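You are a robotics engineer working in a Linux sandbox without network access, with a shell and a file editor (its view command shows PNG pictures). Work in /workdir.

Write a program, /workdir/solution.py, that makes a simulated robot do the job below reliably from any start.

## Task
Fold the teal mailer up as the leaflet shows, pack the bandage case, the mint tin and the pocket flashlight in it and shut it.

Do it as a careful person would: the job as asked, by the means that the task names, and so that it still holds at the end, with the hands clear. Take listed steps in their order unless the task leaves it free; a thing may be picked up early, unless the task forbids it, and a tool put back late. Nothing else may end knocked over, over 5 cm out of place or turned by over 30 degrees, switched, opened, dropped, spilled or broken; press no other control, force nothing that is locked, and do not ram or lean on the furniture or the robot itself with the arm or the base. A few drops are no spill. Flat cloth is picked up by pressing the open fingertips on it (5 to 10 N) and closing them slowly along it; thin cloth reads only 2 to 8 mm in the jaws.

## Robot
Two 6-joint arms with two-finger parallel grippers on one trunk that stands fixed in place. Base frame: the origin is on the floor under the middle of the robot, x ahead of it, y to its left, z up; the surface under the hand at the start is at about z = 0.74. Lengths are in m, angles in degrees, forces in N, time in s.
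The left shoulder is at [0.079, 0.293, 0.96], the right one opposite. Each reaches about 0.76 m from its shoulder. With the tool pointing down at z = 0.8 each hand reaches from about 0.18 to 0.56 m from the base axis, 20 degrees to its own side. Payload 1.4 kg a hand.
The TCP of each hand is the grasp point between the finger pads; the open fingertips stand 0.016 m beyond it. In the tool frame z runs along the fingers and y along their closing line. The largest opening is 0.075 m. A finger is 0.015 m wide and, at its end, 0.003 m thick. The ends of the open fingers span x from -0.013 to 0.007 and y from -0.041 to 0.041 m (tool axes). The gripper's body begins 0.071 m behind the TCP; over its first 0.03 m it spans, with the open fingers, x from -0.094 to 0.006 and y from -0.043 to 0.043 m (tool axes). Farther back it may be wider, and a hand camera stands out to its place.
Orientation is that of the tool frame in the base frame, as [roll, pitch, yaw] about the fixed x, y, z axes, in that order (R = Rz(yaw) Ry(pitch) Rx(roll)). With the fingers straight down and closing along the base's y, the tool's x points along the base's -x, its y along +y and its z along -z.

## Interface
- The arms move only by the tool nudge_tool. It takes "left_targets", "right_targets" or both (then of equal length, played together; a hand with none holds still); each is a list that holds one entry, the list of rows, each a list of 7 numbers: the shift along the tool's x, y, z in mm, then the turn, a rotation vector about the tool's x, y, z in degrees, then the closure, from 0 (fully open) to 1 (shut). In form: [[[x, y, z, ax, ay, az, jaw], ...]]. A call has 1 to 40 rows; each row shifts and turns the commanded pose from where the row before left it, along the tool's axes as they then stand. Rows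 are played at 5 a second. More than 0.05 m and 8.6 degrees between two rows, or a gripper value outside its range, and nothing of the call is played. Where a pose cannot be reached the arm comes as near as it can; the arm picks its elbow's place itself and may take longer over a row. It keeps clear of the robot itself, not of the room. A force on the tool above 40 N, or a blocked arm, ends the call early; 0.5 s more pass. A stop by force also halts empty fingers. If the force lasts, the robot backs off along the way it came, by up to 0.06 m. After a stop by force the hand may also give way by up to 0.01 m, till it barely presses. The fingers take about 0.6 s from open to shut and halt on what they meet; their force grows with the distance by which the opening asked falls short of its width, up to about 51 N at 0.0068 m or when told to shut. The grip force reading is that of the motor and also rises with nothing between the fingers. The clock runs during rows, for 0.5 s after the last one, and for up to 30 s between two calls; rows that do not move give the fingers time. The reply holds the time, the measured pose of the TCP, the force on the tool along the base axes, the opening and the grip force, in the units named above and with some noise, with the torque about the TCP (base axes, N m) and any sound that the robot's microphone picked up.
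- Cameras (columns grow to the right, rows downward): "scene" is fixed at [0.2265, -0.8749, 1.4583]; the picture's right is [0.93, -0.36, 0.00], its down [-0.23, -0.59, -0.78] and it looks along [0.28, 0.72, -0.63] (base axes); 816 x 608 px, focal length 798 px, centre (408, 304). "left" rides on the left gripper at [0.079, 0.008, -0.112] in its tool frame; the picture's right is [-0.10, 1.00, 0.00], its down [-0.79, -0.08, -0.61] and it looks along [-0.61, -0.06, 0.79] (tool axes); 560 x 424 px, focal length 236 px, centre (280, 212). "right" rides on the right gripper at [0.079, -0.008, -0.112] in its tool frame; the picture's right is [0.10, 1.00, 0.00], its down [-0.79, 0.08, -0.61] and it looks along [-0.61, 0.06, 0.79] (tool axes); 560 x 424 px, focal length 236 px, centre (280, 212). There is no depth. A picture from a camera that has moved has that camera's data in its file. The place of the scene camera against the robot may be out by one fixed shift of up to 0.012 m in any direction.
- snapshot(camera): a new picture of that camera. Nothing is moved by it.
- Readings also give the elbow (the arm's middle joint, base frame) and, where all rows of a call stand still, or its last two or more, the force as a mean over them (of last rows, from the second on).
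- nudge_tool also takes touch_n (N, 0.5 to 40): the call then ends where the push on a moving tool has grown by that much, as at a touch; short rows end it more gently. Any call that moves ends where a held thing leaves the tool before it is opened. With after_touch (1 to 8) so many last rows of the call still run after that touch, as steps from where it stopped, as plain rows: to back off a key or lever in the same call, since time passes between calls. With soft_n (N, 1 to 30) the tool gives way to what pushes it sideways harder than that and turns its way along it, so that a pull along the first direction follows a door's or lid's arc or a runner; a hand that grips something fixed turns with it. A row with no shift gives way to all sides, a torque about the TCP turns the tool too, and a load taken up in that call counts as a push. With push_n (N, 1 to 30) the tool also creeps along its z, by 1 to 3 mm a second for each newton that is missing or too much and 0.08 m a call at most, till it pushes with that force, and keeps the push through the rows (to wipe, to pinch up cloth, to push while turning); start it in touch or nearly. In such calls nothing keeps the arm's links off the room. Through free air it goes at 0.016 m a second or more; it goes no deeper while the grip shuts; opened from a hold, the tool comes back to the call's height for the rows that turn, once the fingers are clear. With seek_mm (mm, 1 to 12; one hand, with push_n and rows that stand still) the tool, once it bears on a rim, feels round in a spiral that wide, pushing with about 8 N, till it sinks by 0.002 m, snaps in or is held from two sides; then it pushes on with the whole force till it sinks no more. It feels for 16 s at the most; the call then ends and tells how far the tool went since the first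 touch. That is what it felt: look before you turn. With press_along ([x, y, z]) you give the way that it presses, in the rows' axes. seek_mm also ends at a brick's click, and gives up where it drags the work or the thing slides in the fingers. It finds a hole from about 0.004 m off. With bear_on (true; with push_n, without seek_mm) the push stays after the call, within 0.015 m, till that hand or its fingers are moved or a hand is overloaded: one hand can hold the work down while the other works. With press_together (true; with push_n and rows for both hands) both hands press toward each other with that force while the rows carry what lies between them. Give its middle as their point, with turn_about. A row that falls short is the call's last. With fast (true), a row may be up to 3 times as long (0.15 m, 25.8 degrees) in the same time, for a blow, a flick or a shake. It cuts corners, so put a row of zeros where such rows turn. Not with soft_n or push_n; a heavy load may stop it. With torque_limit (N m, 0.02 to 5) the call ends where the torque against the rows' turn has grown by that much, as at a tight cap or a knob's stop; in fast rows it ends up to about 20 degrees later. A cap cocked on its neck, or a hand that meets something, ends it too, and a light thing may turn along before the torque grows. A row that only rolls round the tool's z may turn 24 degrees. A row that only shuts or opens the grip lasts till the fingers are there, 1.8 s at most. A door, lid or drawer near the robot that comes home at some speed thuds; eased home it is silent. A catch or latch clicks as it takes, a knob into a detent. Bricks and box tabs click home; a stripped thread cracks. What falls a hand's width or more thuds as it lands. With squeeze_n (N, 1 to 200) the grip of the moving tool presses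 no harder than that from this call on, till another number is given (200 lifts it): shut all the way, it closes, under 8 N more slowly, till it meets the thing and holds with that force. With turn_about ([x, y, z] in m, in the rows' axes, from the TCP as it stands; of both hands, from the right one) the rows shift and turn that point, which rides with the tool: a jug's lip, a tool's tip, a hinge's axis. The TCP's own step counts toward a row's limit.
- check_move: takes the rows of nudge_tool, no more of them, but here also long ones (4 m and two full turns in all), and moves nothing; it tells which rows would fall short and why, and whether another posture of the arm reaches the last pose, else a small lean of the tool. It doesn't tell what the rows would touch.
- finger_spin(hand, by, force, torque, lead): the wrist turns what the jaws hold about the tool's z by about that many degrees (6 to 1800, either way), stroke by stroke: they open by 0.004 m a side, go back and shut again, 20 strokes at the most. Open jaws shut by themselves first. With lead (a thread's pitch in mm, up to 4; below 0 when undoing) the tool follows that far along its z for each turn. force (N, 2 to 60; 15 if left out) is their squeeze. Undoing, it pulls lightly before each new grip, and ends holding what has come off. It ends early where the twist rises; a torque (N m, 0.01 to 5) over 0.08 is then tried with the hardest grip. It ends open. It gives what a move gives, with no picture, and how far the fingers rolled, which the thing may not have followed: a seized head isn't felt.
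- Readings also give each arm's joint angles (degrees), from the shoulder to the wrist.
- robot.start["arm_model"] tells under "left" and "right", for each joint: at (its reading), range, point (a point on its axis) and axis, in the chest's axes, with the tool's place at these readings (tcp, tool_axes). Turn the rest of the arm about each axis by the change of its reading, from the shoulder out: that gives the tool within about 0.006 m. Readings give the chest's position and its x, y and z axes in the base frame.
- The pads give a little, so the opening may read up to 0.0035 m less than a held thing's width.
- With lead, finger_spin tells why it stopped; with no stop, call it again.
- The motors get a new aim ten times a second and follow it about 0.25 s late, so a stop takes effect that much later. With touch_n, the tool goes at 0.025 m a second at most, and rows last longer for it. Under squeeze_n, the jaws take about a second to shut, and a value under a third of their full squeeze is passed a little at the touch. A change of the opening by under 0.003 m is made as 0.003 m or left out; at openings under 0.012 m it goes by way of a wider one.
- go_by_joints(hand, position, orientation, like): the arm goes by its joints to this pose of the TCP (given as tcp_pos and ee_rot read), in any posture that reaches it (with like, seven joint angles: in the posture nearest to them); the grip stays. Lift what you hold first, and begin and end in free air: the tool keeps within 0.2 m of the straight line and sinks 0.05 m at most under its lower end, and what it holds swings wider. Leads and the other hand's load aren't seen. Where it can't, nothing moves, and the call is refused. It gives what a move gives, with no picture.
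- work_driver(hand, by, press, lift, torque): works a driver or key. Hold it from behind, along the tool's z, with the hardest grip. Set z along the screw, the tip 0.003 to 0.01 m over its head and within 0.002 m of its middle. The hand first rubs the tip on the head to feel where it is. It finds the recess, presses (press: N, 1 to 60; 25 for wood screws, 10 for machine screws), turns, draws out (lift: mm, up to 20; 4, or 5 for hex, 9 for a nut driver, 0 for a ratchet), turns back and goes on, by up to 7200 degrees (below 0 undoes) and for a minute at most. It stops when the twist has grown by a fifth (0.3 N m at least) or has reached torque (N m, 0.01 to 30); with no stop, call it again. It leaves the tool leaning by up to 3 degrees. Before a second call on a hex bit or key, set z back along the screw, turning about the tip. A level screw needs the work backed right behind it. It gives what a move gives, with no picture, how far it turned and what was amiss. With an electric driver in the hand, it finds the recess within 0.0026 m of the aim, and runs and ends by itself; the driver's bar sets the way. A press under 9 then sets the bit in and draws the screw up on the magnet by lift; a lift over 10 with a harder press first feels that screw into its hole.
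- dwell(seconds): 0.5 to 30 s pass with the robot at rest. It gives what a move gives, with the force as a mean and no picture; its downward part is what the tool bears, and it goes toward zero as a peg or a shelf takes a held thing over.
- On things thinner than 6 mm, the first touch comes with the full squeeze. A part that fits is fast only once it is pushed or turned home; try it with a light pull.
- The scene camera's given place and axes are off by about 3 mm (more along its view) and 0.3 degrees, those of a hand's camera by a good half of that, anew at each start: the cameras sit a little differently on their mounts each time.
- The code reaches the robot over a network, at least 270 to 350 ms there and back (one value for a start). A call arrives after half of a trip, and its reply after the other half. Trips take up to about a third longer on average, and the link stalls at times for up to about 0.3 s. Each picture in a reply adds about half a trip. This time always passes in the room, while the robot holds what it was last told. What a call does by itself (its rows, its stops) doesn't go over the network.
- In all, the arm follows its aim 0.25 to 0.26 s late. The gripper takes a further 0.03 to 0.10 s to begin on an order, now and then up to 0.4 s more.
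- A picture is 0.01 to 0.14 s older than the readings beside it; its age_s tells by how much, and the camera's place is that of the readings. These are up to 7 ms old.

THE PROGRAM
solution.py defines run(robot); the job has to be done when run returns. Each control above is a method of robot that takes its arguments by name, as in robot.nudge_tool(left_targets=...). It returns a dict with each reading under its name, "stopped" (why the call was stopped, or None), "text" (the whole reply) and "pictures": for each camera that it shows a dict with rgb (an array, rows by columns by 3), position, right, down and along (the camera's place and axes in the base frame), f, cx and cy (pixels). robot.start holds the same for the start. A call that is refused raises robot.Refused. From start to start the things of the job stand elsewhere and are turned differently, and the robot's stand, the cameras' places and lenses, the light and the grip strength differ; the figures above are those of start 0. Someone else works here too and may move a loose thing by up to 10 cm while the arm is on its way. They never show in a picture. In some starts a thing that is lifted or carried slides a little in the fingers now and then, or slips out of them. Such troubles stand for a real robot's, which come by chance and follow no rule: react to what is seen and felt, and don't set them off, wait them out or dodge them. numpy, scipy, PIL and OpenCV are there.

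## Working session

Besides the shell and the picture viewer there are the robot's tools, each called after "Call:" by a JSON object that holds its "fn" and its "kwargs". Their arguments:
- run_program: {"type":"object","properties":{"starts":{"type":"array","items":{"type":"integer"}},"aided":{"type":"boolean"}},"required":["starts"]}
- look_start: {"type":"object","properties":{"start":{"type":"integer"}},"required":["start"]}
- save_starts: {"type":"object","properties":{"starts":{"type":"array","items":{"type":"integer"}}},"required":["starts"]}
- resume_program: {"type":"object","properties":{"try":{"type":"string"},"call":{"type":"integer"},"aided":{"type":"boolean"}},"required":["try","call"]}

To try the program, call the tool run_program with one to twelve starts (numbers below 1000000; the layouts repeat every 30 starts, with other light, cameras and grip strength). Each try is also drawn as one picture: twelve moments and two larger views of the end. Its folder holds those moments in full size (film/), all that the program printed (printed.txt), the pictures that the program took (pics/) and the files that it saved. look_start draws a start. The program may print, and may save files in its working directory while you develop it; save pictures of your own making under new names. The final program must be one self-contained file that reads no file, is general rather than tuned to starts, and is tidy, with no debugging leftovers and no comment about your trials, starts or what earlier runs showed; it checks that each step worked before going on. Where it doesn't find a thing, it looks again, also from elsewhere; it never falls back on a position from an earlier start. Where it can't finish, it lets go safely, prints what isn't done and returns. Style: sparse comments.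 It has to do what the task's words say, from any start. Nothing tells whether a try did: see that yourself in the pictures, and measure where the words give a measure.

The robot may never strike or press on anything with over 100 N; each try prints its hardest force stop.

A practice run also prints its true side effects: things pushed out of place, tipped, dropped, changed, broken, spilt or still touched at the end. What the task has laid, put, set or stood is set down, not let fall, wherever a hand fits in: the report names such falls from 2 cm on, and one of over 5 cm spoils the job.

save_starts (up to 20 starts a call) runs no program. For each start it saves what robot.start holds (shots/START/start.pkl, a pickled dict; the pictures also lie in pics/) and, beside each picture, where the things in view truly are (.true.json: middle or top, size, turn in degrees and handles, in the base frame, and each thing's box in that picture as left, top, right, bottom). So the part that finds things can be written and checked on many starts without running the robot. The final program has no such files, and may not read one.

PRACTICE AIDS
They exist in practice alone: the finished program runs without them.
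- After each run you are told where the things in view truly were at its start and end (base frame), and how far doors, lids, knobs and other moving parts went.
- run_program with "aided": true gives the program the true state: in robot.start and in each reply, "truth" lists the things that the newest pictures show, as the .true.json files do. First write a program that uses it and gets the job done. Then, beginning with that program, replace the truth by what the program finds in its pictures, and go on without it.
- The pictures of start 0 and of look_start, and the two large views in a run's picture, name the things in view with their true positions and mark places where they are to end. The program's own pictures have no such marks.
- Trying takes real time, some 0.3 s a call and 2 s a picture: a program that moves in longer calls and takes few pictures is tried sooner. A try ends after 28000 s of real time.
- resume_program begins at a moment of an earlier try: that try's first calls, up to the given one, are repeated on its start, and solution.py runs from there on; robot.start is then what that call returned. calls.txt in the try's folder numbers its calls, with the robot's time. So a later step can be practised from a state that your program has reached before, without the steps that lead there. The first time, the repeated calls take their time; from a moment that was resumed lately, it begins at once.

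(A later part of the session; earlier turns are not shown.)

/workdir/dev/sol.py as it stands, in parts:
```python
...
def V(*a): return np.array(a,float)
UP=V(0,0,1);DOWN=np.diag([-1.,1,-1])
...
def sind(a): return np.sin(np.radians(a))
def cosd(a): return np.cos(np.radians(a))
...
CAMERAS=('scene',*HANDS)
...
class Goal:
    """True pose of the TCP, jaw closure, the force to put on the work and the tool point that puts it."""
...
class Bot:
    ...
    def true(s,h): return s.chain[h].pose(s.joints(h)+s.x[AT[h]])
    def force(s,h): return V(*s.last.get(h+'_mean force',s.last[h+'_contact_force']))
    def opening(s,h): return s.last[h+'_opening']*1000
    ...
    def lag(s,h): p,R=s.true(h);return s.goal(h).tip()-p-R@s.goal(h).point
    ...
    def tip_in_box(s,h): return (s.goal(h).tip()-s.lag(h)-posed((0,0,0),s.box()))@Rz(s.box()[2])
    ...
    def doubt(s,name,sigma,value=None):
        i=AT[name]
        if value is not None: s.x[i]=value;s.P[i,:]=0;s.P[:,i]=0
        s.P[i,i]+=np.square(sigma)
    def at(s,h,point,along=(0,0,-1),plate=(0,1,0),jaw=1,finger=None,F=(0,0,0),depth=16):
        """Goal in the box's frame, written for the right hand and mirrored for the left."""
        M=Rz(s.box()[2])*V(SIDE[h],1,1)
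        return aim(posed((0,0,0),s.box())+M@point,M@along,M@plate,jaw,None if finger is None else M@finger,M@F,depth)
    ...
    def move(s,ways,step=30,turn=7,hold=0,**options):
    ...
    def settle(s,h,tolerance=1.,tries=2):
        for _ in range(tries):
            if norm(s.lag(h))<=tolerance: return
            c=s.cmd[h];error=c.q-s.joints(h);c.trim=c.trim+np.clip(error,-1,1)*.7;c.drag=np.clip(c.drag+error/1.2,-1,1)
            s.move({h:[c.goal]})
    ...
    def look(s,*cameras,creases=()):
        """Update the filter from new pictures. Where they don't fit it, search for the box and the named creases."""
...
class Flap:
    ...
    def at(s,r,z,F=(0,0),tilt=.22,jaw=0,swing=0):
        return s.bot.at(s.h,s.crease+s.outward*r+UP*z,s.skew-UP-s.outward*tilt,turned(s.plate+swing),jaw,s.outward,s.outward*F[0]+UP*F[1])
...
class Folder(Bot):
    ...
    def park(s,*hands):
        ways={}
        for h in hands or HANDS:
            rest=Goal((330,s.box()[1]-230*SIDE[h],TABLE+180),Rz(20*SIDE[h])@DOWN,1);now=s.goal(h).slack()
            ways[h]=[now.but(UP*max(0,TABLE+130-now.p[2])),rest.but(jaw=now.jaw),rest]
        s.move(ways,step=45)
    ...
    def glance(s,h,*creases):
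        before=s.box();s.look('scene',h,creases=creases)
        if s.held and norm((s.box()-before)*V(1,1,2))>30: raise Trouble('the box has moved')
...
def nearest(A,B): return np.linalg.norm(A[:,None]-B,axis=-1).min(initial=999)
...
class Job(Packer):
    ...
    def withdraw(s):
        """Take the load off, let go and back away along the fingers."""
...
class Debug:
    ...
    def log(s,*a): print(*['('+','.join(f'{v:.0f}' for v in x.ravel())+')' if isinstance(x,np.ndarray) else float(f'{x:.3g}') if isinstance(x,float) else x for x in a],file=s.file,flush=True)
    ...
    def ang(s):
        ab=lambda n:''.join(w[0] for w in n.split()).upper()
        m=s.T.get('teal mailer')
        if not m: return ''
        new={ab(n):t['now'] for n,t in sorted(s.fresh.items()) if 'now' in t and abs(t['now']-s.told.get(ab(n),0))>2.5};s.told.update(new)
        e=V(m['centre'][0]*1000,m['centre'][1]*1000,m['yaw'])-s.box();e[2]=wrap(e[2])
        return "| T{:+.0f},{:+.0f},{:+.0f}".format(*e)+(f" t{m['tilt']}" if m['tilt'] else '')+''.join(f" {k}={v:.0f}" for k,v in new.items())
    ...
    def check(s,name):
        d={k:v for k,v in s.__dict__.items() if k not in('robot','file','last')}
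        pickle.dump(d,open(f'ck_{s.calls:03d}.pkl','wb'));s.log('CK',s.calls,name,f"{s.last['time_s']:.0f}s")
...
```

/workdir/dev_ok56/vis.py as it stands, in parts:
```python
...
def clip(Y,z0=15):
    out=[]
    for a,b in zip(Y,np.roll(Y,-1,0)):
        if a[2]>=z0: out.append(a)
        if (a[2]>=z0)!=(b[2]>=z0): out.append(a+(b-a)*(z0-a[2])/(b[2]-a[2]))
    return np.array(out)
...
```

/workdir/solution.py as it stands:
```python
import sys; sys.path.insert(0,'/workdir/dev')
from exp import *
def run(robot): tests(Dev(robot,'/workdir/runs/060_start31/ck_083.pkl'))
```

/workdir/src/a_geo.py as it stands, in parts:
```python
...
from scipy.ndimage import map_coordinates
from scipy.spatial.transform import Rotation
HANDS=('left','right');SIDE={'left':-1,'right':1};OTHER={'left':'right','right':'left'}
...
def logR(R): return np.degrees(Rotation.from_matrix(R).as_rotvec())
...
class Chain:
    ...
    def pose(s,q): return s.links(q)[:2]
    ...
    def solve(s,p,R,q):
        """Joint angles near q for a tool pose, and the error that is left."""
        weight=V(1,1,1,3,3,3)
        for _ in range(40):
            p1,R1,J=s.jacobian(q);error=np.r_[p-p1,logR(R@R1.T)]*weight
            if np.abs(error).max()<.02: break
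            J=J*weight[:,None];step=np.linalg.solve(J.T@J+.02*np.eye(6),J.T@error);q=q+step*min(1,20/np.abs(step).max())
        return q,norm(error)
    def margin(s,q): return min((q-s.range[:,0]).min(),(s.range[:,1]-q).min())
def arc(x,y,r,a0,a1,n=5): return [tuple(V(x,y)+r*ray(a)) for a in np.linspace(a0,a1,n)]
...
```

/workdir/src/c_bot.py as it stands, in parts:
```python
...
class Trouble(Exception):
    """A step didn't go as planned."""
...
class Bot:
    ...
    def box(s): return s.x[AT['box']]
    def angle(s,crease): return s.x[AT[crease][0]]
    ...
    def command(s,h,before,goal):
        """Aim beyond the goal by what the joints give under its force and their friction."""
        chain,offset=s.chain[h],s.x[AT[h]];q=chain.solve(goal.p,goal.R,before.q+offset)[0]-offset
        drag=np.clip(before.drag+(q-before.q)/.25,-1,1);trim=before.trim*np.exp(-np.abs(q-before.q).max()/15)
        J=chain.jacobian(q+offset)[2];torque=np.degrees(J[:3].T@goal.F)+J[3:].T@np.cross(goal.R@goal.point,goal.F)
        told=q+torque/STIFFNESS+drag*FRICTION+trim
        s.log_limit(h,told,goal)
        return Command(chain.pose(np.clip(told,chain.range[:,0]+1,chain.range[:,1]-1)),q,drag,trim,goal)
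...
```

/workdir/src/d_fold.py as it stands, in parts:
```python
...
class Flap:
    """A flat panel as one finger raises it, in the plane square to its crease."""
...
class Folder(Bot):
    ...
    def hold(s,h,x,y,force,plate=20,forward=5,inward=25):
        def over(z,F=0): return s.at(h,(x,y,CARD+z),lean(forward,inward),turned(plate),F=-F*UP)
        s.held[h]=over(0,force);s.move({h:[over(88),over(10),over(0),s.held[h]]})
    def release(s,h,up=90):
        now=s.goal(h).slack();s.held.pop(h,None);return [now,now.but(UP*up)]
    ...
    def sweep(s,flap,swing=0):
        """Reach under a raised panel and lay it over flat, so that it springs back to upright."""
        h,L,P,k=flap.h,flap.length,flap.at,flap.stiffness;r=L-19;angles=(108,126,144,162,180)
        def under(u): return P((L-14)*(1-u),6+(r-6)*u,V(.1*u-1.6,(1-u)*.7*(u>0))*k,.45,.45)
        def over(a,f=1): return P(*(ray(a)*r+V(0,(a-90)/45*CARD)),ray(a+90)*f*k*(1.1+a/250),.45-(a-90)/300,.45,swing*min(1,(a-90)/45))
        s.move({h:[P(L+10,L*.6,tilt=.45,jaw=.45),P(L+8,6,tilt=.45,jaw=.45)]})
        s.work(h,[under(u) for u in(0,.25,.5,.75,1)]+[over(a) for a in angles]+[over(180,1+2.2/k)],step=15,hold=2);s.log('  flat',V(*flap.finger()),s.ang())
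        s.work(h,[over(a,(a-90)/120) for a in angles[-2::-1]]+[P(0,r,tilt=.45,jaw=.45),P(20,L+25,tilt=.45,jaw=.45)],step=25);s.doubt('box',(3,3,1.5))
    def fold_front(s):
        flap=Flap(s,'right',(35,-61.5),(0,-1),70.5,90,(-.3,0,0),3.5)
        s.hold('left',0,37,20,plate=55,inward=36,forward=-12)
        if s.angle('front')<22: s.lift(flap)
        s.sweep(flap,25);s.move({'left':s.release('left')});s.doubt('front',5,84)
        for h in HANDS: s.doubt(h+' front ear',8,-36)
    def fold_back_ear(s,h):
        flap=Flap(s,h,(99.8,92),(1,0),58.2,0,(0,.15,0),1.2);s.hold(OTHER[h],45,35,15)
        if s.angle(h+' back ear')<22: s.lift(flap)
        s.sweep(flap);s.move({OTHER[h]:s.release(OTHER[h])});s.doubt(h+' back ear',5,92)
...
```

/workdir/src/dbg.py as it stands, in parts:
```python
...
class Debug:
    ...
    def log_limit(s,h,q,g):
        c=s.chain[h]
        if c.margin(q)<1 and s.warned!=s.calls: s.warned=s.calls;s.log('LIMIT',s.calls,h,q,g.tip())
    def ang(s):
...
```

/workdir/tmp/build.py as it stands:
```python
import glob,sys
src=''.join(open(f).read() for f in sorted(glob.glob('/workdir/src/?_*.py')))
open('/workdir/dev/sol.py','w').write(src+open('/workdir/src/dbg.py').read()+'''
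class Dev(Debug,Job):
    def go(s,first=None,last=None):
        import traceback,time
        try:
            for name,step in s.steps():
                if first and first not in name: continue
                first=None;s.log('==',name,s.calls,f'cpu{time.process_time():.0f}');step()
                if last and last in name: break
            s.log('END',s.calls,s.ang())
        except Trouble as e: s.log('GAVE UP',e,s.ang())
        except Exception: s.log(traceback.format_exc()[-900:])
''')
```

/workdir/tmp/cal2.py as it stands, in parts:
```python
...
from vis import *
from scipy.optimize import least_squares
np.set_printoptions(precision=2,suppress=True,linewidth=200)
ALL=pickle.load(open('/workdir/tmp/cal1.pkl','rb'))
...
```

```bash
cd /workdir; cat > dev/exp.py <<'E'
from sol import *
def fw(s): return f"{s.fresh.get('front wall',{}).get('now',-99):.0f}"
def trialB(s,top,squeeze=8,press=14,h='right',tilt0=-5,edge=62,skew=38):
    def P(a,up=0,jaw=0,F=0,share=0):
        g=s.at(h,(0,-61.5-edge-5+75,CARD+up),(-np.tan(np.radians(np.interp(a,(3,36),(0,skew)))),-sind(a),-cosd(a)),(-1,0,0),0,(0,1,0),F=-F*UP)
        return Goal(g.p,g.R,jaw,g.F,g.point*V(1,1-2*share,1))
    s.move({h:[P(tilt0,60),P(tilt0,16)]});s.glance(h);s.move({h:[P(tilt0,9)]});s.settle(h,1.5,3)
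    s.move({h:[P(tilt0,3),P(tilt0,F=4,share=.5),P(tilt0,F=press,share=.3)]},step=4,hold=1);t=s.tip_in_box(h);R=s.true(h)[1]
    s.move({h:[P(tilt0,jaw=.3,F=press,share=.3)]},hold=5,squeeze_n=squeeze);o=s.opening(h)
    s.log('B',top,squeeze,press,h,t,float(R[2,1]*57),o)
    for part in np.array_split(np.arange(-2,top+1,3),max(1,top//12)):
        s.move({h:[P(a,jaw=.3,F=press,share=-.25*min(1,a/10)) for a in part]},hold=1);s.log('   ',part[-1],s.opening(h),s.lag(h),float(np.degrees(np.arcsin(s.true(h)[1][2,1]))),'FW',fw(s),s.ang())
    s.move({h:[P(top*.6,jaw=.3,F=press/2),P(top*.6,jaw=0,F=2),P(top*.6,jaw=0),P(top*.6,jaw=0),P(top*.6,40)]},squeeze_n=50);s.doubt('box',(3,3,1.5));s.log('  rest',fw(s))
def tests(s):
    for k in((8,8,14),(8,6,12),(8,8,14,'left'),(8,10,14),(8,8,14,'right',-8),(49,8,15)):
        try: trialB(s,*k)
        except Trouble as e: s.log('T',e);s.withdraw()
        if len(k)==4 or k[1]==6: s.park()
    s.park();s.look(*CAMERAS,creases=['front']);s.check('pried')
E
python3 tmp/build.py
```

```text
(no output)
```

Call:
{"fn": "resume_program", "kwargs": {"try": "060_start31", "call": 83, "aided": true}}

```text
start 31: the program ran to its end; ended at 248 s after 73 calls; force stops 0; side effects: none; picture: runs/063_start31/film.png
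truly, at the start (base frame, m): teal mailer middle [0.314, 0.168, 0.741], turned -92.0 degrees; bandage case middle [0.294, 0.521, 0.748], turned -12.0 degrees; teal mailer inside top [0.318, 0.167, 0.743], turned -92.0 degrees; mint tin middle [0.484, 0.387, 0.748], turned -33.0 degrees; pocket flashlight middle [0.208, -0.18, 0.748], turned 30.0 degrees; teal mailer right outer wall middle [0.308, 0.029, 0.741], turned to 0.0 degrees (shut 90.0, open 0.0); teal mailer right wall top middle [0.306, -0.01, 0.741], turned to 0.0 degrees (shut 90.0, open 0.0); teal mailer right front ear middle [0.213, 0.044, 0.741], turned to -0.0 degrees (shut 90.0, open 0.0); teal mailer left front ear middle [0.224, 0.299, 0.741], turned to -0.0 degrees (shut 90.0, open 0.0); teal mailer right inner wall middle [0.305, -0.048, 0.741], turned to 0.0 degrees (shut 90.0, open 0.0); teal mailer left wall top middle [0.322, 0.345, 0.741], turned to 0.0 degrees (shut 90.0, open 0.0); teal mailer left inner wall middle [0.323, 0.383, 0.741], turned to 0.0 degrees (shut 90.0, open 0.0); teal mailer left outer wall middle [0.32, 0.306, 0.741], turned to 0.0 degrees (shut 90.0, open 0.0); teal mailer right back ear middle [0.404, 0.036, 0.741], turned to 0.0 degrees (shut 90.0, open 0.0); teal mailer front wall middle [0.217, 0.172, 0.741], turned to 0.0 degrees (shut 90.0, open 0.0); teal mailer left back ear middle [0.415, 0.291, 0.741], turned to 0.0 degrees (shut 90.0, open 0.0)
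truly, at the end (base frame, m): teal mailer middle [0.408, 0.071, 0.742], turned -94.0 degrees; bandage case middle [0.327, 0.537, 0.748], turned 41.0 degrees; teal mailer inside top [0.412, 0.071, 0.743], turned -94.0 degrees; mint tin middle [0.484, 0.387, 0.748], turned -33.0 degrees; pocket flashlight middle [0.342, -0.391, 0.748], turned -18.0 degrees; teal mailer right inner wall middle [0.394, -0.144, 0.742], turned to 0.0 degrees (shut 90.0, open 0.0); teal mailer left front ear middle [0.32, 0.205, 0.742], turned to 0.0 degrees (shut 90.0, open 0.0); teal mailer right wall top middle [0.397, -0.106, 0.742], turned to 0.1 degrees (shut 90.0, open 0.0); teal mailer left inner wall middle [0.421, 0.287, 0.742], turned to 0.0 degrees (shut 90.0, open 0.0); teal mailer right front ear middle [0.304, -0.05, 0.742], turned to 0.1 degrees (shut 90.0, open 0.0); teal mailer left wall top middle [0.419, 0.249, 0.742], turned to 0.1 degrees (shut 90.0, open 0.0); teal mailer right outer wall middle [0.399, -0.068, 0.742], turned to 0.0 degrees (shut 90.0, open 0.0); teal mailer left outer wall middle [0.417, 0.21, 0.742], turned to 0.0 degrees (shut 90.0, open 0.0); teal mailer right back ear middle [0.495, -0.062, 0.742], turned to 0.0 degrees (shut 90.0, open 0.0); teal mailer front wall middle [0.311, 0.077, 0.742], turned to 0.0 degrees (shut 90.0, open 0.0); teal mailer left back ear middle [0.511, 0.193, 0.742], turned to 0.0 degrees (shut 90.0, open 0.0)
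truly, parts that move: teal mailer right outer wall turns from 90 (shut) to 0 (open) degrees: 0 at the start, 0 to 0.1 on the way, 0 at the end; teal mailer right wall top turns from 90 (shut) to 0 (open) degrees: 0 at the start, 0 to 0.1 on the way, 0.1 at the end; teal mailer right front ear turns from 90 (shut) to 0 (open) degrees: -0 at the start, -0 to 0.1 on the way, 0.1 at the end; teal mailer left front ear turns from 90 (shut) to 0 (open) degrees: -0 at the start, -0 to -0 on the way, 0 at the end; teal mailer right inner wall turns from 90 (shut) to 0 (open) degrees: 0 at the start, 0 to 0 on the way, 0 at the end; teal mailer left wall top turns from 90 (shut) to 0 (open) degrees: 0 at the start, 0 to 0.1 on the way, 0.1 at the end; teal mailer left inner wall turns from 90 (shut) to 0 (open) degrees: 0 at the start, 0 to 0 on the way, 0 at the end; teal mailer left outer wall turns from 90 (shut) to 0 (open) degrees: 0 at the start, 0 to 0.1 on the way, 0 at the end
```

```bash
cd /workdir; tmp/lg ''
```

```text
look 86 glance 0.0% (420,69,-94)  | T-12,+2,+1
B 8 8 14 right (-1,-78,2) -3.97 54.3
    7 54.1 (8,-0,3) 7.92 FW 9 | T-14,+3,+1 FW=9
  rest 0
look 96 glance 0.0% (420,69,-94)  | T-12,+2,+1 FW=0
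B 8 6 12 right (0,-79,2) -3.81 54.0
    7 53.2 (8,1,4) 8.53 FW 0 | T-14,+2,+1
  rest 0
look 108 glance 0.0% (419,70,-94)  | T-13,+1,+1
B 8 8 14 left (1,-78,1) 4.34 53.2
    7 52.6 (8,-1,5) -8.83 FW 0 | T-14,+1,+1
  rest 0
look 120 glance 0.0% (421,71,-94)  | T-13,+1,-0
B 8 10 14 right (0,-79,1) -3.35 56.4
    7 56.2 (7,1,3) 8.14 FW 10 | T-15,+1,-0 FW=10
  rest 0
look 131 glance 0.0% (420,71,-94)  | T-13,+1,-0 FW=0
B 8 8 14 right (-2,-78,3) -6.78 51.7
    7 51.7 (11,-2,5) 9.47 FW 0 | T-13,+1,-0
  rest 0
look 142 glance 0.0% (422,70,-94)  | T-13,+1,-0
B 49 8 15 right (-2,-79,1) -3.62 58.1
    10 53.6 (7,-1,5) 11.6 FW 0 | T-15,+1,-0
    25 53.4 (6,2,6) 25.8 FW 0 | T-15,+1,-0
    37 53.0 (6,3,8) 37.5 FW 0 | T-15,+1,-0
    49 52.8 (6,3,10) 49.8 FW 0 | T-15,+1,-0
  rest 0
look 156 tests 0.0% (421,70,-94)  | T-13,+1,-0
CK 156 pried 246s
```

```bash
cd /workdir; cat > dev/exp.py <<'E'
from sol import *
def fw(s): return f"{s.fresh.get('front wall',{}).get('now',-99):.0f}"
def trialB(s,top,squeeze=9,press=14,h='right',bias=0,off=3,skew=38):
    def P(wall,tilt,gap,F=0,share=1,out=(0,0),jaw=None):
        edge=V(-61.5,CARD/2)+V(-cosd(wall),sind(wall))*61.8+V(-sind(wall),-cosd(wall))*CARD/2+out;tilt=wall+tilt+bias
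        g=s.at(h,(0,*edge),(-np.tan(np.radians(np.interp(wall,(3,36),(0,skew)))),-sind(tilt),-cosd(tilt)),(-1,0,0),1-gap/75,(0,-1,0),F=-F*UP)
        return Goal(g.p,g.R,g.jaw if jaw is None else jaw,g.F,g.point*V(1,2*share-1,1))
    s.move({h:[P(0,-6,75,out=(-off,60)),P(0,-6,75,out=(-off,14))]});s.glance(h);s.move({h:[P(0,-6,75,out=(-off-2,7))]});s.settle(h,1.5,3)
    s.move({h:[P(0,-6,75,out=(-off-2,1)),P(0,-6,75,3,out=(-off,0)),P(0,-6,75,8,out=(-off+2,0))]},step=4,hold=1);t=s.tip_in_box(h)
    scan=[P(0,-6+8*u,75-30*u,8+(press-8)*min(1,2*u),1-u) for u in np.arange(1,11)/10 for _ in range(2)]
    s.move({h:scan+[P(3,-2,50,press,-.2,jaw=.5),P(6,-2,55,press,-.25,jaw=.5)]},hold=2,squeeze_n=squeeze);o=s.opening(h)
    s.log('B',top,squeeze,press,h,bias,off,t,o,s.lag(h),'FW',fw(s))
    if o>42 and top>9:
      for part in np.array_split(np.arange(9,top+1,3),max(1,top//12)):
        s.move({h:[P(a,-2,o+2,press,-.25,jaw=.5) for a in part]},hold=1);s.log('   ',part[-1],s.opening(h),s.lag(h),'FW',fw(s),s.ang())
    else: top=6
    s.move({h:[P(top*.6,-2,o,press/2,0,jaw=.5),P(top*.6,-2,75,2,0,(-3,0)),P(top*.6,-2,75,out=(-3,2)),P(top*.6,-2,75,out=(-3,40))]},squeeze_n=50);s.doubt('box',(3,3,1.5));s.log('  rest',fw(s))
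def tests(s):
    for k in((8,9,14),(8,9,14,'left'),(8,9,14,'right',-1.5),(8,9,14,'right',1.5),(8,9,14,'right',0,7),(8,7,12),(49,9,15)):
        try: trialB(s,*k)
        except Trouble as e: s.log('T',e);s.withdraw()
        if len(k)<=4: s.park()
    s.park();s.look(*CAMERAS,creases=['front']);s.check('pried')
E
python3 tmp/build.py
```

```text
(no output)
```

Call:
{"fn": "resume_program", "kwargs": {"try": "060_start31", "call": 83, "aided": true}}

```text
start 31: the program crashed; ended at 230 s after 58 calls; force stops 1, the hardest at 40 N; side effects: none; picture: runs/064_start31/film.png
truly, at the start (base frame, m): teal mailer middle [0.314, 0.168, 0.741], turned -92.0 degrees; bandage case middle [0.294, 0.521, 0.748], turned -12.0 degrees; teal mailer inside top [0.318, 0.167, 0.743], turned -92.0 degrees; mint tin middle [0.484, 0.387, 0.748], turned -33.0 degrees; pocket flashlight middle [0.208, -0.18, 0.748], turned 30.0 degrees; teal mailer right outer wall middle [0.308, 0.029, 0.741], turned to 0.0 degrees (shut 90.0, open 0.0); teal mailer right wall top middle [0.306, -0.01, 0.741], turned to 0.0 degrees (shut 90.0, open 0.0); teal mailer right front ear middle [0.213, 0.044, 0.741], turned to -0.0 degrees (shut 90.0, open 0.0); teal mailer left front ear middle [0.224, 0.299, 0.741], turned to -0.0 degrees (shut 90.0, open 0.0); teal mailer right inner wall middle [0.305, -0.048, 0.741], turned to 0.0 degrees (shut 90.0, open 0.0); teal mailer left wall top middle [0.322, 0.345, 0.741], turned to 0.0 degrees (shut 90.0, open 0.0); teal mailer left inner wall middle [0.323, 0.383, 0.741], turned to 0.0 degrees (shut 90.0, open 0.0); teal mailer left outer wall middle [0.32, 0.306, 0.741], turned to 0.0 degrees (shut 90.0, open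 0.0); teal mailer right back ear middle [0.404, 0.036, 0.741], turned to 0.0 degrees (shut 90.0, open 0.0); teal mailer front wall middle [0.217, 0.172, 0.741], turned to 0.0 degrees (shut 90.0, open 0.0); teal mailer left back ear middle [0.415, 0.291, 0.741], turned to 0.0 degrees (shut 90.0, open 0.0)
truly, at the end (base frame, m): teal mailer middle [0.449, 0.067, 0.741], turned -94.0 degrees; bandage case middle [0.327, 0.537, 0.748], turned 41.0 degrees; teal mailer inside top [0.453, 0.066, 0.743], turned -94.0 degrees; mint tin middle [0.484, 0.387, 0.748], turned -33.0 degrees; teal mailer front wall middle [0.353, 0.074, 0.742], turned to 0.0 degrees (shut 90.0, open 0.0); teal mailer right front ear middle [0.344, -0.053, 0.742], turned to 0.3 degrees (shut 90.0, open 0.0); teal mailer right outer wall middle [0.439, -0.072, 0.742], turned to 0.0 degrees (shut 90.0, open 0.0); teal mailer left front ear middle [0.364, 0.201, 0.742], turned to 0.1 degrees (shut 90.0, open 0.0); teal mailer back wall middle [0.546, 0.059, 0.742], turned to 0.1 degrees (shut 90.0, open 0.0); teal mailer left outer wall middle [0.46, 0.205, 0.742], turned to 0.0 degrees (shut 90.0, open 0.0); teal mailer right back ear middle [0.535, -0.068, 0.742], turned to 0.0 degrees (shut 90.0, open 0.0); teal mailer left wall top middle [0.463, 0.244, 0.742], turned to 0.0 degrees (shut 90.0, open 0.0); teal mailer left back ear middle [0.554, 0.187, 0.742], turned to 0.1 degrees (shut 90.0, open 0.0); teal mailer left inner wall middle [0.466, 0.282, 0.742], turned to -0.0 degrees (shut 90.0, open 0.0); teal mailer lid middle [0.641, 0.052, 0.742], turned to -0.1 degrees (shut 90.0, open 0.0); teal mailer right lid wing middle [0.632, -0.066, 0.742], turned to 0.0 degrees (shut 90.0, open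 0.0)
truly, parts that move: teal mailer right outer wall turns from 90 (shut) to 0 (open) degrees: 0 at the start, 0 to 0 on the way, 0 at the end; teal mailer right wall top turns from 90 (shut) to 0 (open) degrees: 0 at the start, 0 to 0.1 on the way, 0.1 at the end; teal mailer right front ear turns from 90 (shut) to 0 (open) degrees: -0 at the start, -0 to 0.3 on the way, 0.3 at the end; teal mailer left front ear turns from 90 (shut) to 0 (open) degrees: -0 at the start, -0 to 0.1 on the way, 0.1 at the end; teal mailer right inner wall turns from 90 (shut) to 0 (open) degrees: 0 at the start, 0 to 0 on the way, -0 at the end; teal mailer left wall top turns from 90 (shut) to 0 (open) degrees: 0 at the start, 0 to 0.1 on the way, 0 at the end; teal mailer left inner wall turns from 90 (shut) to 0 (open) degrees: 0 at the start, 0 to 0 on the way, -0 at the end; teal mailer left outer wall turns from 90 (shut) to 0 (open) degrees: 0 at the start, 0 to 0 on the way, 0 at the end
Traceback (most recent call last):
  File "solution.py", line 3, in run
    def run(robot): tests(Dev(robot,'/workdir/runs/060_start31/ck_083.pkl'))
                    ~~~~~^^^^^^^^^^^^^^^^^^^^^^^^^^^^^^^^^^^^^^^^^^^^^^^^^^^
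  File "/workdir/dev/exp.py", line 22, in tests
    if len(k)<=4: s.park()
                  ~~~~~~^^
  File "/workdir/dev/sol.py", line 406, in park
    s.move(ways,step=45)
    ~~~~~~^^^^^^^^^^^^^^
  File "/workdir/dev/sol.py", line 309, in move
    if reply['stopped'] or short: raise Trouble(reply['stopped'] or 'a pose is out of reach')
                                  ^^^^^^^^^^^^^^^^^^^^^^^^^^^^^^^^^^^^^^^^^^^^^^^^^^^^^^^^^^^
sol.Trouble: stopped in row 9 (right hand): the force on the tool passed its limit at 40 N (the readings are from after the stop); the commanded pose is now the measured one
```

```bash
cd /workdir; tmp/lg '/look/d'
```

```text
B 8 9 14 right 0 3 (-1,-126,-1) 59.1 (-1,-0,2) FW 5
  rest 0
B 8 9 14 left 0 3 (-0,-128,-3) 57.6 (-0,-1,3) FW 5
  rest 0
B 8 9 14 right -1.5 3 (0,-127,-2) 56.0 (1,1,4) FW 4
  rest 0
B 8 9 14 right 1.5 3 (-1,-127,-2) 61.0 (-2,-0,1) FW 6
  rest 0
B 8 9 14 right 0 7 (1,-131,-2) 57.8 (1,1,2) FW 5
  rest 0
B 8 7 12 right 0 3 (-3,-127,-1) 57.8 (-1,-2,1) FW 5
  rest 0
LIMIT 140 right (54,76,7,99,91,-32) (329,75,855)
STOP 141 row 9 (right hand): the force on the tool passed its limit at 40
```

```bash
cd /workdir; python3 - <<'E'
import re
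p='src/d_fold.py';t=open(p).read()
old=t[t.index("    def fold_front(s):"):t.index("    def fold_back_ear")]
new='''    def pry(s,h,top=51):
        """One fingertip holds the base down; the other, in the notch, squeezes the front wall's edge and turns it up."""
        def P(wall,tilt,gap,F=0,share=1,out=(0,0),jaw=None):
            edge=V(-61.5,CARD/2)+V(-cosd(wall),sind(wall))*61.8-V(sind(wall),cosd(wall))*CARD/2+out;tilt+=wall
            goal=s.at(h,(0,*edge),(-np.interp(wall,(3,36),(0,.75)),-sind(tilt),-cosd(tilt)),(-1,0,0),1-gap/75,(0,-1,0))
            return Goal(goal.p,goal.R,jaw or goal.jaw,-F*UP,goal.point*V(1,2*share-1,1))
        def near(*out,F=0): return P(0,-6,75,F,out=out)
        s.move({h:[near(-4,90),near(-4,14)]},step=45);s.glance(h);s.move({h:[near(-6,7)]});s.settle(h,1.5,3)
        s.move({h:[near(-6,1),near(-4,0,F=3),near(-2,0,F=8)]},step=4,hold=1)
        rock=[P(0,8*u-6,75-30*u,8+6*min(1,2*u),1-u) for u in np.arange(1,11).repeat(2)/10]
        s.move({h:rock+[P(3,-2,50,14,-.2,jaw=.5),P(6,-2,55,14,-.25,jaw=.5)]},hold=1,squeeze_n=9);gap=s.opening(h)+2;s.log('  pry',gap,s.lag(h),s.ang())
        if gap<44: raise Trouble('missed the edge of the front wall')
        s.move({h:[P(a,-2,gap,15,-.25,jaw=.5) for a in range(9,top+1,3)]},hold=1);s.log('  pried',s.opening(h),s.lag(h),s.ang());rest=top*.45
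        s.move({h:[P(rest,-2,gap,7,0,jaw=.5),P(rest,-2,75,2,0,(-4,0)),P(rest,-2,75,out=(-4,2)),P(rest,-2,75,out=(10,45)),P(0,0,75,out=(0,110))]},squeeze_n=50)
        s.doubt('front',6,.58*(top-12));s.doubt('box',(6,3,1.5))
    def fold_front(s):
        if s.angle('front')<14:
            h='left' if s.box()[1]>15 else 'right';s.pry(h);s.park(h);s.look(*CAMERAS,creases=['front'])
            if s.angle('front')<12: raise Trouble('the front wall did not rise')
        s.check('pried');flap=Flap(s,'right',(42,-61.5),(0,-1),70.5,90,(-.3,0,0),3.5)
        s.hold('left',5,37,17,plate=55,inward=36,forward=-8)
        s.sweep(flap,25);s.move({'left':s.release('left')});s.doubt('front',5,84)
        for h in HANDS: s.doubt(h+' front ear',8,-36)
'''
t=t.replace(old,new);open(p,'w').write(t)
p='src/a_geo.py';t=open(p).read()
t=t.replace("from scipy.spatial","from scipy.optimize import least_squares\nfrom scipy.spatial")
t=t.replace("    def margin(s,q)",'''    def nearest(s,p,R,q):
        """As solve, but off the joints' limits and a straight elbow, at the cost of the tool's tilt."""
        def error(q): p1,R1=s.pose(q);return np.r_[p-p1,logR(R@R1.T)/2]
        low,high=s.range[:,0]+V(2,2,26,2,2,2),s.range[:,1]-2;free=s.solve(p,R,q)[0]
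        return free if ((low<free)&(free<high)).all() else least_squares(error,np.clip(q,low+.1,high-.1),bounds=(low,high),max_nfev=25).x
    def margin(s,q)''')
open(p,'w').write(t)
p='src/c_bot.py';t=open(p).read()
t=t.replace("q=chain.solve(goal.p,goal.R,before.q+offset)[0]-offset","q=chain.nearest(goal.p,goal.R,before.q+offset)-offset")
open(p,'w').write(t)
p='src/dbg.py';t=open(p).read()
t=t.replace("if c.margin(q)<1 and","if (c.margin(q)<1 or q[2]<27) and")
open(p,'w').write(t)
E
cat > tmp/rs <<'E'
#!/bin/bash
# rs run call first [last]  -> solution.py that resumes; rs alone -> whole run
cd /workdir; python3 tmp/build.py
if [ -z "$1" ]; then a="Dev(robot).go(${2:+None,'$2'})"; else d=$(ls -d /workdir/runs/$1*|tail -1); a="Dev(robot,'$d/ck_$(printf %03d $2).pkl').go('$3'${4:+,'$4'})"; fi
printf "import sys; sys.path.insert(0,'/workdir/dev')\nfrom sol import *\ndef run(robot): $a\n" > solution.py
E
tmp/rs 060_start31 83 'front wall' 'curl the right'
```

```text
(no output)
```

Call:
{"fn": "resume_program", "kwargs": {"try": "060_start31", "call": 83, "aided": true}}

```text
start 31: the program ran to its end; ended at 243 s after 66 calls; force stops 0; side effects: none; picture: runs/065_start31/film.png
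truly, at the start (base frame, m): teal mailer middle [0.314, 0.168, 0.741], turned -92.0 degrees; bandage case middle [0.294, 0.521, 0.748], turned -12.0 degrees; teal mailer inside top [0.318, 0.167, 0.743], turned -92.0 degrees; mint tin middle [0.484, 0.387, 0.748], turned -33.0 degrees; pocket flashlight middle [0.208, -0.18, 0.748], turned 30.0 degrees; teal mailer right outer wall middle [0.308, 0.029, 0.741], turned to 0.0 degrees (shut 90.0, open 0.0); teal mailer right wall top middle [0.306, -0.01, 0.741], turned to 0.0 degrees (shut 90.0, open 0.0); teal mailer right front ear middle [0.213, 0.044, 0.741], turned to -0.0 degrees (shut 90.0, open 0.0); teal mailer left front ear middle [0.224, 0.299, 0.741], turned to -0.0 degrees (shut 90.0, open 0.0); teal mailer right inner wall middle [0.305, -0.048, 0.741], turned to 0.0 degrees (shut 90.0, open 0.0); teal mailer left wall top middle [0.322, 0.345, 0.741], turned to 0.0 degrees (shut 90.0, open 0.0); teal mailer left inner wall middle [0.323, 0.383, 0.741], turned to 0.0 degrees (shut 90.0, open 0.0); teal mailer left outer wall middle [0.32, 0.306, 0.741], turned to 0.0 degrees (shut 90.0, open 0.0); teal mailer right back ear middle [0.404, 0.036, 0.741], turned to 0.0 degrees (shut 90.0, open 0.0); teal mailer front wall middle [0.217, 0.172, 0.741], turned to 0.0 degrees (shut 90.0, open 0.0); teal mailer left back ear middle [0.415, 0.291, 0.741], turned to 0.0 degrees (shut 90.0, open 0.0)
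truly, at the end (base frame, m): teal mailer middle [0.41, 0.072, 0.742], turned -93.0 degrees; bandage case middle [0.327, 0.537, 0.748], turned 41.0 degrees; teal mailer inside top [0.414, 0.071, 0.743], turned -93.0 degrees; mint tin middle [0.484, 0.387, 0.748], turned -33.0 degrees; pocket flashlight middle [0.342, -0.391, 0.748], turned -18.0 degrees; teal mailer right inner wall middle [0.397, -0.144, 0.742], turned to 0.0 degrees (shut 90.0, open 0.0); teal mailer right wall top middle [0.399, -0.106, 0.742], turned to 0.1 degrees (shut 90.0, open 0.0); teal mailer left front ear middle [0.322, 0.205, 0.742], turned to 0.0 degrees (shut 90.0, open 0.0); teal mailer right front ear middle [0.307, -0.05, 0.742], turned to 0.0 degrees (shut 90.0, open 0.0); teal mailer left inner wall middle [0.423, 0.287, 0.742], turned to 0.0 degrees (shut 90.0, open 0.0); teal mailer right outer wall middle [0.401, -0.067, 0.742], turned to -0.0 degrees (shut 90.0, open 0.0); teal mailer left wall top middle [0.421, 0.249, 0.742], turned to 0.1 degrees (shut 90.0, open 0.0); teal mailer left outer wall middle [0.418, 0.21, 0.742], turned to -0.0 degrees (shut 90.0, open 0.0); teal mailer right back ear middle [0.498, -0.062, 0.742], turned to 0.0 degrees (shut 90.0, open 0.0); teal mailer front wall middle [0.313, 0.077, 0.742], turned to 0.0 degrees (shut 90.0, open 0.0); teal mailer left back ear middle [0.513, 0.193, 0.742], turned to 0.0 degrees (shut 90.0, open 0.0)
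truly, parts that move: teal mailer right outer wall turns from 90 (shut) to 0 (open) degrees: 0 at the start, 0 to 0 on the way, -0 at the end; teal mailer right wall top turns from 90 (shut) to 0 (open) degrees: 0 at the start, 0 to 0.1 on the way, 0.1 at the end; teal mailer right front ear turns from 90 (shut) to 0 (open) degrees: -0 at the start, -0 to -0 on the way, 0 at the end; teal mailer left front ear turns from 90 (shut) to 0 (open) degrees: -0 at the start, -0 to -0 on the way, 0 at the end; teal mailer right inner wall turns from 90 (shut) to 0 (open) degrees: 0 at the start, 0 to 0 on the way, 0 at the end; teal mailer left wall top turns from 90 (shut) to 0 (open) degrees: 0 at the start, 0 to 0.1 on the way, 0.1 at the end; teal mailer left inner wall turns from 90 (shut) to 0 (open) degrees: 0 at the start, 0 to 0 on the way, 0 at the end; teal mailer left outer wall turns from 90 (shut) to 0 (open) degrees: 0 at the start, 0 to 0 on the way, -0 at the end
```

```bash
cd /workdir; tmp/lg ''
```

```text
== fold the front wall 83 cpu0
CK 83 fold the front 117s
look 86 glance 0.0% (421,70,-94)  | T-13,+1,+1
  pry 62.0 (-1,-1,3) | T-13,+1,+1 FW=5
  pried 37.8 (-8,-4,8) | T-15,+2,+1 FW=0
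look 98 fold_front 0.0% (421,70,-94)  | T-13,+1,+1
TROUBLE the front wall did not rise | T-13,+1,+1
look 106 achieve 0.0% (421,71,-94)  | T-13,+0,+1
CK 106 fold the front 159s
look 109 glance 0.0% (422,71,-94)  | T-14,+0,+1
  pry 61.1 (-1,-3,2) | T-14,+0,+1 FW=5
  pried 37.4 (-9,-4,8) | T-16,+1,-0 FW=0
look 119 fold_front 0.0% (423,71,-94)  | T-14,+0,-0
TROUBLE the front wall did not rise | T-14,+0,-0
look 127 achieve 0.0% (423,71,-94)  | T-14,+0,-0
CK 127 fold the front 200s
look 130 glance 0.0% (423,71,-94)  | T-14,+0,-0
  pry 60.5 (-0,-2,2) | T-14,+0,-0 FW=6
  pried 39.0 (-7,-4,7) | T-15,+0,+1 FW=0
look 141 fold_front 0.0% (424,71,-94)  | T-14,+1,+1
TROUBLE the front wall did not rise | T-14,+1,+1
look 149 achieve 0.0% (424,71,-94)  | T-14,+1,+1
GAVE UP could not fold the front | T-14,+1,+1
```

```bash
cd /workdir; cat > dev/exp.py <<'E'
from sol import *
def fw(s): return f"{s.fresh.get('front wall',{}).get('now',-99):.1f}"
def trialB(s,top,squeeze=9,press=14,skew=.75,h='left'):
        def P(wall,tilt,gap,F=0,share=1,out=(0,0),jaw=None):
            edge=V(-61.5,CARD/2)+V(-cosd(wall),sind(wall))*61.8-V(sind(wall),cosd(wall))*CARD/2+out;tilt+=wall
            goal=s.at(h,(0,*edge),(-np.interp(wall,(3,36),(0,skew)),-sind(tilt),-cosd(tilt)),(-1,0,0),1-gap/75,(0,-1,0))
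            return Goal(goal.p,goal.R,jaw or goal.jaw,-F*UP,goal.point*V(1,2*share-1,1))
        def near(*out,F=0): return P(0,-6,75,F,out=out)
        s.move({h:[near(-4,60),near(-4,14)]},step=45);s.glance(h);s.move({h:[near(-6,7)]});s.settle(h,1.5,3)
        s.move({h:[near(-6,1),near(-4,0,F=3),near(-2,0,F=8)]},step=4,hold=1)
        rock=[P(0,8*u-6,75-30*u,8+(press-8)*min(1,2*u),1-u) for u in np.arange(1,11).repeat(2)/10]
        s.move({h:rock+[P(3,-2,50,press,-.2,jaw=.5),P(6,-2,55,press,-.25,jaw=.5)]},hold=1,squeeze_n=squeeze);gap=s.opening(h)+2;out=[f'{gap-2:.1f}/{fw(s)}']
        for a in range(9,top+1,3):
            s.move({h:[P(a,-2,gap,press,-.25,jaw=.5)]});out.append(f"{a}: {s.opening(h):.1f}/{fw(s)}/{s.last[h+'_gripper_force']:.0f}N/{np.degrees(np.arcsin(-s.true(h)[1][2,1])):.1f}")
            if s.opening(h)<41: break
        s.log('B',squeeze,press,skew,*out);rest=a*.3
        s.move({h:[P(rest,-2,gap,7,0,jaw=.5),P(rest,-2,75,2,0,(-4,0)),P(rest,-2,75,out=(-4,2)),P(rest,-2,75,out=(10,45))]},squeeze_n=50);s.doubt('box',(6,3,1.5))
def tests(s):
    for k in((15,9,15,.75),(15,9,15,0),(15,6,20,0),(15,6,20,.75),(15,12,24,0),(30,7,22,0)):
        try: trialB(s,*k)
        except Trouble as e: s.log('T',e);s.withdraw()
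    s.park();s.look(*CAMERAS,creases=['front']);s.check('pried')
E
cat > solution.py <<'E'
import sys; sys.path.insert(0,'/workdir/dev')
from exp import *
def run(robot): tests(Dev(robot,'/workdir/runs/060_start31/ck_083.pkl'))
E
```

```text
(no output)
```

Call:
{"fn": "resume_program", "kwargs": {"try": "060_start31", "call": 83, "aided": true}}

```text
start 31: the program ran to its end; ended at 262 s after 91 calls; force stops 2, the hardest at 43 N; side effects: none; picture: runs/066_start31/film.png
truly, at the start (base frame, m): teal mailer middle [0.314, 0.168, 0.741], turned -92.0 degrees; bandage case middle [0.294, 0.521, 0.748], turned -12.0 degrees; teal mailer inside top [0.318, 0.167, 0.743], turned -92.0 degrees; mint tin middle [0.484, 0.387, 0.748], turned -33.0 degrees; pocket flashlight middle [0.208, -0.18, 0.748], turned 30.0 degrees; teal mailer right outer wall middle [0.308, 0.029, 0.741], turned to 0.0 degrees (shut 90.0, open 0.0); teal mailer right wall top middle [0.306, -0.01, 0.741], turned to 0.0 degrees (shut 90.0, open 0.0); teal mailer right front ear middle [0.213, 0.044, 0.741], turned to -0.0 degrees (shut 90.0, open 0.0); teal mailer left front ear middle [0.224, 0.299, 0.741], turned to -0.0 degrees (shut 90.0, open 0.0); teal mailer right inner wall middle [0.305, -0.048, 0.741], turned to 0.0 degrees (shut 90.0, open 0.0); teal mailer left wall top middle [0.322, 0.345, 0.741], turned to 0.0 degrees (shut 90.0, open 0.0); teal mailer left inner wall middle [0.323, 0.383, 0.741], turned to 0.0 degrees (shut 90.0, open 0.0); teal mailer left outer wall middle [0.32, 0.306, 0.741], turned to 0.0 degrees (shut 90.0, open 0.0); teal mailer right back ear middle [0.404, 0.036, 0.741], turned to 0.0 degrees (shut 90.0, open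 0.0); teal mailer front wall middle [0.217, 0.172, 0.741], turned to 0.0 degrees (shut 90.0, open 0.0); teal mailer left back ear middle [0.415, 0.291, 0.741], turned to 0.0 degrees (shut 90.0, open 0.0)
truly, at the end (base frame, m): teal mailer middle [0.425, 0.07, 0.742], turned -94.0 degrees; bandage case middle [0.327, 0.537, 0.748], turned 41.0 degrees; teal mailer inside top [0.429, 0.069, 0.743], turned -94.0 degrees; mint tin middle [0.484, 0.387, 0.748], turned -33.0 degrees; pocket flashlight middle [0.342, -0.391, 0.748], turned -18.0 degrees; teal mailer left front ear middle [0.338, 0.203, 0.746], turned to 0.2 degrees (shut 90.0, open 0.0); teal mailer right inner wall middle [0.411, -0.146, 0.742], turned to -0.0 degrees (shut 90.0, open 0.0); teal mailer right front ear middle [0.322, -0.051, 0.746], turned to 0.7 degrees (shut 90.0, open 0.0); teal mailer right wall top middle [0.413, -0.108, 0.742], turned to 0.0 degrees (shut 90.0, open 0.0); teal mailer left inner wall middle [0.439, 0.285, 0.742], turned to -0.1 degrees (shut 90.0, open 0.0); teal mailer left wall top middle [0.437, 0.247, 0.742], turned to 0.0 degrees (shut 90.0, open 0.0); teal mailer right outer wall middle [0.416, -0.069, 0.742], turned to 0.2 degrees (shut 90.0, open 0.0); teal mailer left outer wall middle [0.434, 0.208, 0.742], turned to 0.3 degrees (shut 90.0, open 0.0); teal mailer front wall middle [0.329, 0.076, 0.746], turned to 7.3 degrees (shut 90.0, open 0.0); teal mailer right back ear middle [0.512, -0.064, 0.742], turned to 0.1 degrees (shut 90.0, open 0.0); teal mailer left back ear middle [0.529, 0.191, 0.742], turned to 0.1 degrees (shut 90.0, open 0.0)
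truly, parts that move: teal mailer right outer wall turns from 90 (shut) to 0 (open) degrees: 0 at the start, 0 to 0.2 on the way, 0.2 at the end; teal mailer right wall top turns from 90 (shut) to 0 (open) degrees: 0 at the start, 0 to 0.1 on the way, 0 at the end; teal mailer right front ear turns from 90 (shut) to 0 (open) degrees: -0 at the start, -0 to 0.7 on the way, 0.7 at the end; teal mailer left front ear turns from 90 (shut) to 0 (open) degrees: -0 at the start, -0 to 0.2 on the way, 0.2 at the end; teal mailer right inner wall turns from 90 (shut) to 0 (open) degrees: 0 at the start, 0 to 0 on the way, -0 at the end; teal mailer left wall top turns from 90 (shut) to 0 (open) degrees: 0 at the start, 0 to 0.1 on the way, 0 at the end; teal mailer left inner wall turns from 90 (shut) to 0 (open) degrees: 0 at the start, -0.1 to 0 on the way, -0.1 at the end; teal mailer left outer wall turns from 90 (shut) to 0 (open) degrees: 0 at the start, 0 to 0.3 on the way, 0.3 at the end
```

```bash
cd /workdir; tmp/lg '/look/d'
```

```text
B 9 15 0.75 59.3/5.5 9: 59.3/9.0/10N/7.5 12: 45.2/0.0/0N/10.1 15: 39.1/0.0/0N/12.5
B 9 15 0 59.3/5.3 9: 59.3/9.0/9N/7.5 12: 59.3/11.7/9N/10.2 15: 59.1/14.7/8N/13.1
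B 6 20 0 59.9/5.6 9: 59.9/8.8/6N/7.3 12: 59.7/12.0/6N/10.5 15: 59.7/14.4/6N/13.0
STOP 121 row 3 (left hand): the force on the tool passed its limit at 43 
T stopped in row 3 (left hand): the force on the tool passed its limit at 43 N (the readings are from after the stop); the commanded pose is now the measured one
B 6 20 0.75 38.4/0.0 9: 38.2/0.0/1N/4.1
B 12 24 0 61.2/5.5 9: 60.0/9.6/10N/8.3 12: 60.0/12.1/10N/10.9 15: 59.9/14.9/10N/13.6
B 7 22 0 59.7/5.9 9: 59.7/9.2/4N/7.7 12: 59.7/12.1/4N/10.6 15: 59.3/15.0/5N/13.7 18: 59.3/17.8/6N/16.5 21: 59.3/20.6/6N/19.3 24: 59.5/23.8/5N/22.5 27: 59.3/26.9/5N/25.7 30: 59.3/29.7/5N/28.4
STOP 167 row 2 (left hand): the force on the tool passed its limit at 40 
T stopped in row 2 (left hand): the force on the tool passed its limit at 40 N (the readings are from after the stop); the commanded pose is now the measured one
LIMIT 168 left (35,64,57,89,75,-58) (347,80,768)
LIMIT 170 left (35,54,61,91,76,-57) (357,78,830)
CK 174 pried 260s
```

```bash
cd /workdir; cat > dev/exp.py <<'E'
from sol import *
def fw(s): return f"{s.fresh.get('front wall',{}).get('now',-99):.1f}"
def trialB(s,top,squeeze=9,press=14,skew=.5,X=0,h='left'):
        def P(wall,tilt,gap,F=0,share=1,out=(0,0),jaw=None):
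            edge=V(-61.5,CARD/2)+V(-cosd(wall),sind(wall))*61.8-V(sind(wall),cosd(wall))*CARD/2+out;tilt+=wall
            goal=s.at(h,(X,*edge),(-skew,-sind(tilt),-cosd(tilt)),(-1,0,0),1-gap/75,(0,-1,0))
            return Goal(goal.p-5*goal.R[:,0],goal.R,jaw or goal.jaw,-F*UP,goal.point*V(1,2*share-1,1)+V(5,0,0))
        def near(*out,F=0): return P(0,-6,75,F,out=out)
        s.move({h:[near(-4,60),near(-4,14)]},step=45);s.glance(h);s.move({h:[near(-6,7)]});s.settle(h,1.5,3)
        s.move({h:[near(-6,1),near(-4,0,F=3),near(-2,0,F=8)]},step=4,hold=1);t=s.tip_in_box(h)
        rock=[P(0,8*u-6,75-30*u,8+(press-8)*min(1,2*u),1-u) for u in np.arange(1,11).repeat(2)/10]
        s.move({h:rock+[P(3,-2,50,press,-.2,jaw=.5),P(6,-2,55,press,-.25,jaw=.5)]},hold=1,squeeze_n=squeeze);gap=s.opening(h)+2;out=[f'{gap-2:.1f}/{fw(s)}']
        for a in range(12,top+1,6):
            if s.opening(h)<41: a=6;break
            s.move({h:[P(a,-2,gap,press,-.25,jaw=.5)]},turn=3.1);out.append(f"{a}: {s.opening(h):.1f}/{fw(s)}/{s.force(h)[2]:.0f}N")
        s.log('B',h,squeeze,press,skew,X,t,*out);rest=a*.6
        s.move({h:[P(rest,-2,gap,9,0,jaw=.5),P(rest,-2,75,2,0,(-4,0)),P(rest,-2,75,out=(-4,2)),P(rest,-2,75,out=(10,45))]},turn=4,squeeze_n=50);s.doubt('box',(6,3,1.5))
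def tests(s):
    for k in((12,9,15,.4,2),(12,9,15,.6,2),(12,9,15,.6,-1),(12,9,15,.6,5),(12,9,15,.6,2,'right'),(48,9,16,.6,2)):
        if k[0]>20 or len(k)>5: s.park()
        try: trialB(s,*k)
        except Trouble as e: s.log('T',e);s.withdraw()
    s.park();s.look(*CAMERAS,creases=['front']);s.check('pried')
E
```

```text
(no output)
```

Call:
{"fn": "resume_program", "kwargs": {"try": "060_start31", "call": 83, "aided": true}}

```text
start 31: the program ran to its end; ended at 244 s after 67 calls; force stops 0; side effects: none; picture: runs/067_start31/film.png
truly, at the start (base frame, m): teal mailer middle [0.314, 0.168, 0.741], turned -92.0 degrees; bandage case middle [0.294, 0.521, 0.748], turned -12.0 degrees; teal mailer inside top [0.318, 0.167, 0.743], turned -92.0 degrees; mint tin middle [0.484, 0.387, 0.748], turned -33.0 degrees; pocket flashlight middle [0.208, -0.18, 0.748], turned 30.0 degrees; teal mailer right outer wall middle [0.308, 0.029, 0.741], turned to 0.0 degrees (shut 90.0, open 0.0); teal mailer right wall top middle [0.306, -0.01, 0.741], turned to 0.0 degrees (shut 90.0, open 0.0); teal mailer right front ear middle [0.213, 0.044, 0.741], turned to -0.0 degrees (shut 90.0, open 0.0); teal mailer left front ear middle [0.224, 0.299, 0.741], turned to -0.0 degrees (shut 90.0, open 0.0); teal mailer right inner wall middle [0.305, -0.048, 0.741], turned to 0.0 degrees (shut 90.0, open 0.0); teal mailer left wall top middle [0.322, 0.345, 0.741], turned to 0.0 degrees (shut 90.0, open 0.0); teal mailer left inner wall middle [0.323, 0.383, 0.741], turned to 0.0 degrees (shut 90.0, open 0.0); teal mailer left outer wall middle [0.32, 0.306, 0.741], turned to 0.0 degrees (shut 90.0, open 0.0); teal mailer right back ear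 middle [0.404, 0.036, 0.741], turned to 0.0 degrees (shut 90.0, open 0.0); teal mailer front wall middle [0.217, 0.172, 0.741], turned to 0.0 degrees (shut 90.0, open 0.0); teal mailer left back ear middle [0.415, 0.291, 0.741], turned to 0.0 degrees (shut 90.0, open 0.0)
truly, at the end (base frame, m): teal mailer middle [0.391, 0.073, 0.742], turned -94.0 degrees; bandage case middle [0.327, 0.537, 0.748], turned 41.0 degrees; teal mailer inside top [0.395, 0.072, 0.743], turned -94.0 degrees; mint tin middle [0.484, 0.387, 0.748], turned -33.0 degrees; pocket flashlight middle [0.342, -0.391, 0.748], turned -18.0 degrees; teal mailer right inner wall middle [0.378, -0.143, 0.742], turned to 0.0 degrees (shut 90.0, open 0.0); teal mailer right wall top middle [0.38, -0.105, 0.742], turned to 0.1 degrees (shut 90.0, open 0.0); teal mailer left inner wall middle [0.405, 0.288, 0.742], turned to 0.0 degrees (shut 90.0, open 0.0); teal mailer left front ear middle [0.304, 0.206, 0.742], turned to 0.1 degrees (shut 90.0, open 0.0); teal mailer left wall top middle [0.402, 0.25, 0.742], turned to 0.1 degrees (shut 90.0, open 0.0); teal mailer right outer wall middle [0.383, -0.066, 0.742], turned to 0.0 degrees (shut 90.0, open 0.0); teal mailer right front ear middle [0.288, -0.049, 0.742], turned to 0.0 degrees (shut 90.0, open 0.0); teal mailer left outer wall middle [0.4, 0.211, 0.742], turned to 0.0 degrees (shut 90.0, open 0.0); teal mailer right back ear middle [0.479, -0.061, 0.742], turned to 0.0 degrees (shut 90.0, open 0.0); teal mailer left back ear middle [0.495, 0.194, 0.742], turned to 0.0 degrees (shut 90.0, open 0.0); teal mailer front wall middle [0.295, 0.079, 0.742], turned to 0.0 degrees (shut 90.0, open 0.0)
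truly, parts that move: teal mailer right outer wall turns from 90 (shut) to 0 (open) degrees: 0 at the start, 0 to 0 on the way, 0 at the end; teal mailer right wall top turns from 90 (shut) to 0 (open) degrees: 0 at the start, 0 to 0.1 on the way, 0.1 at the end; teal mailer right front ear turns from 90 (shut) to 0 (open) degrees: -0 at the start, -0 to -0 on the way, 0 at the end; teal mailer left front ear turns from 90 (shut) to 0 (open) degrees: -0 at the start, -0 to 0.1 on the way, 0.1 at the end; teal mailer right inner wall turns from 90 (shut) to 0 (open) degrees: 0 at the start, 0 to 0 on the way, 0 at the end; teal mailer left wall top turns from 90 (shut) to 0 (open) degrees: 0 at the start, 0 to 0.1 on the way, 0.1 at the end; teal mailer left inner wall turns from 90 (shut) to 0 (open) degrees: 0 at the start, 0 to 0 on the way, 0 at the end; teal mailer left outer wall turns from 90 (shut) to 0 (open) degrees: 0 at the start, 0 to 0 on the way, 0 at the end
```

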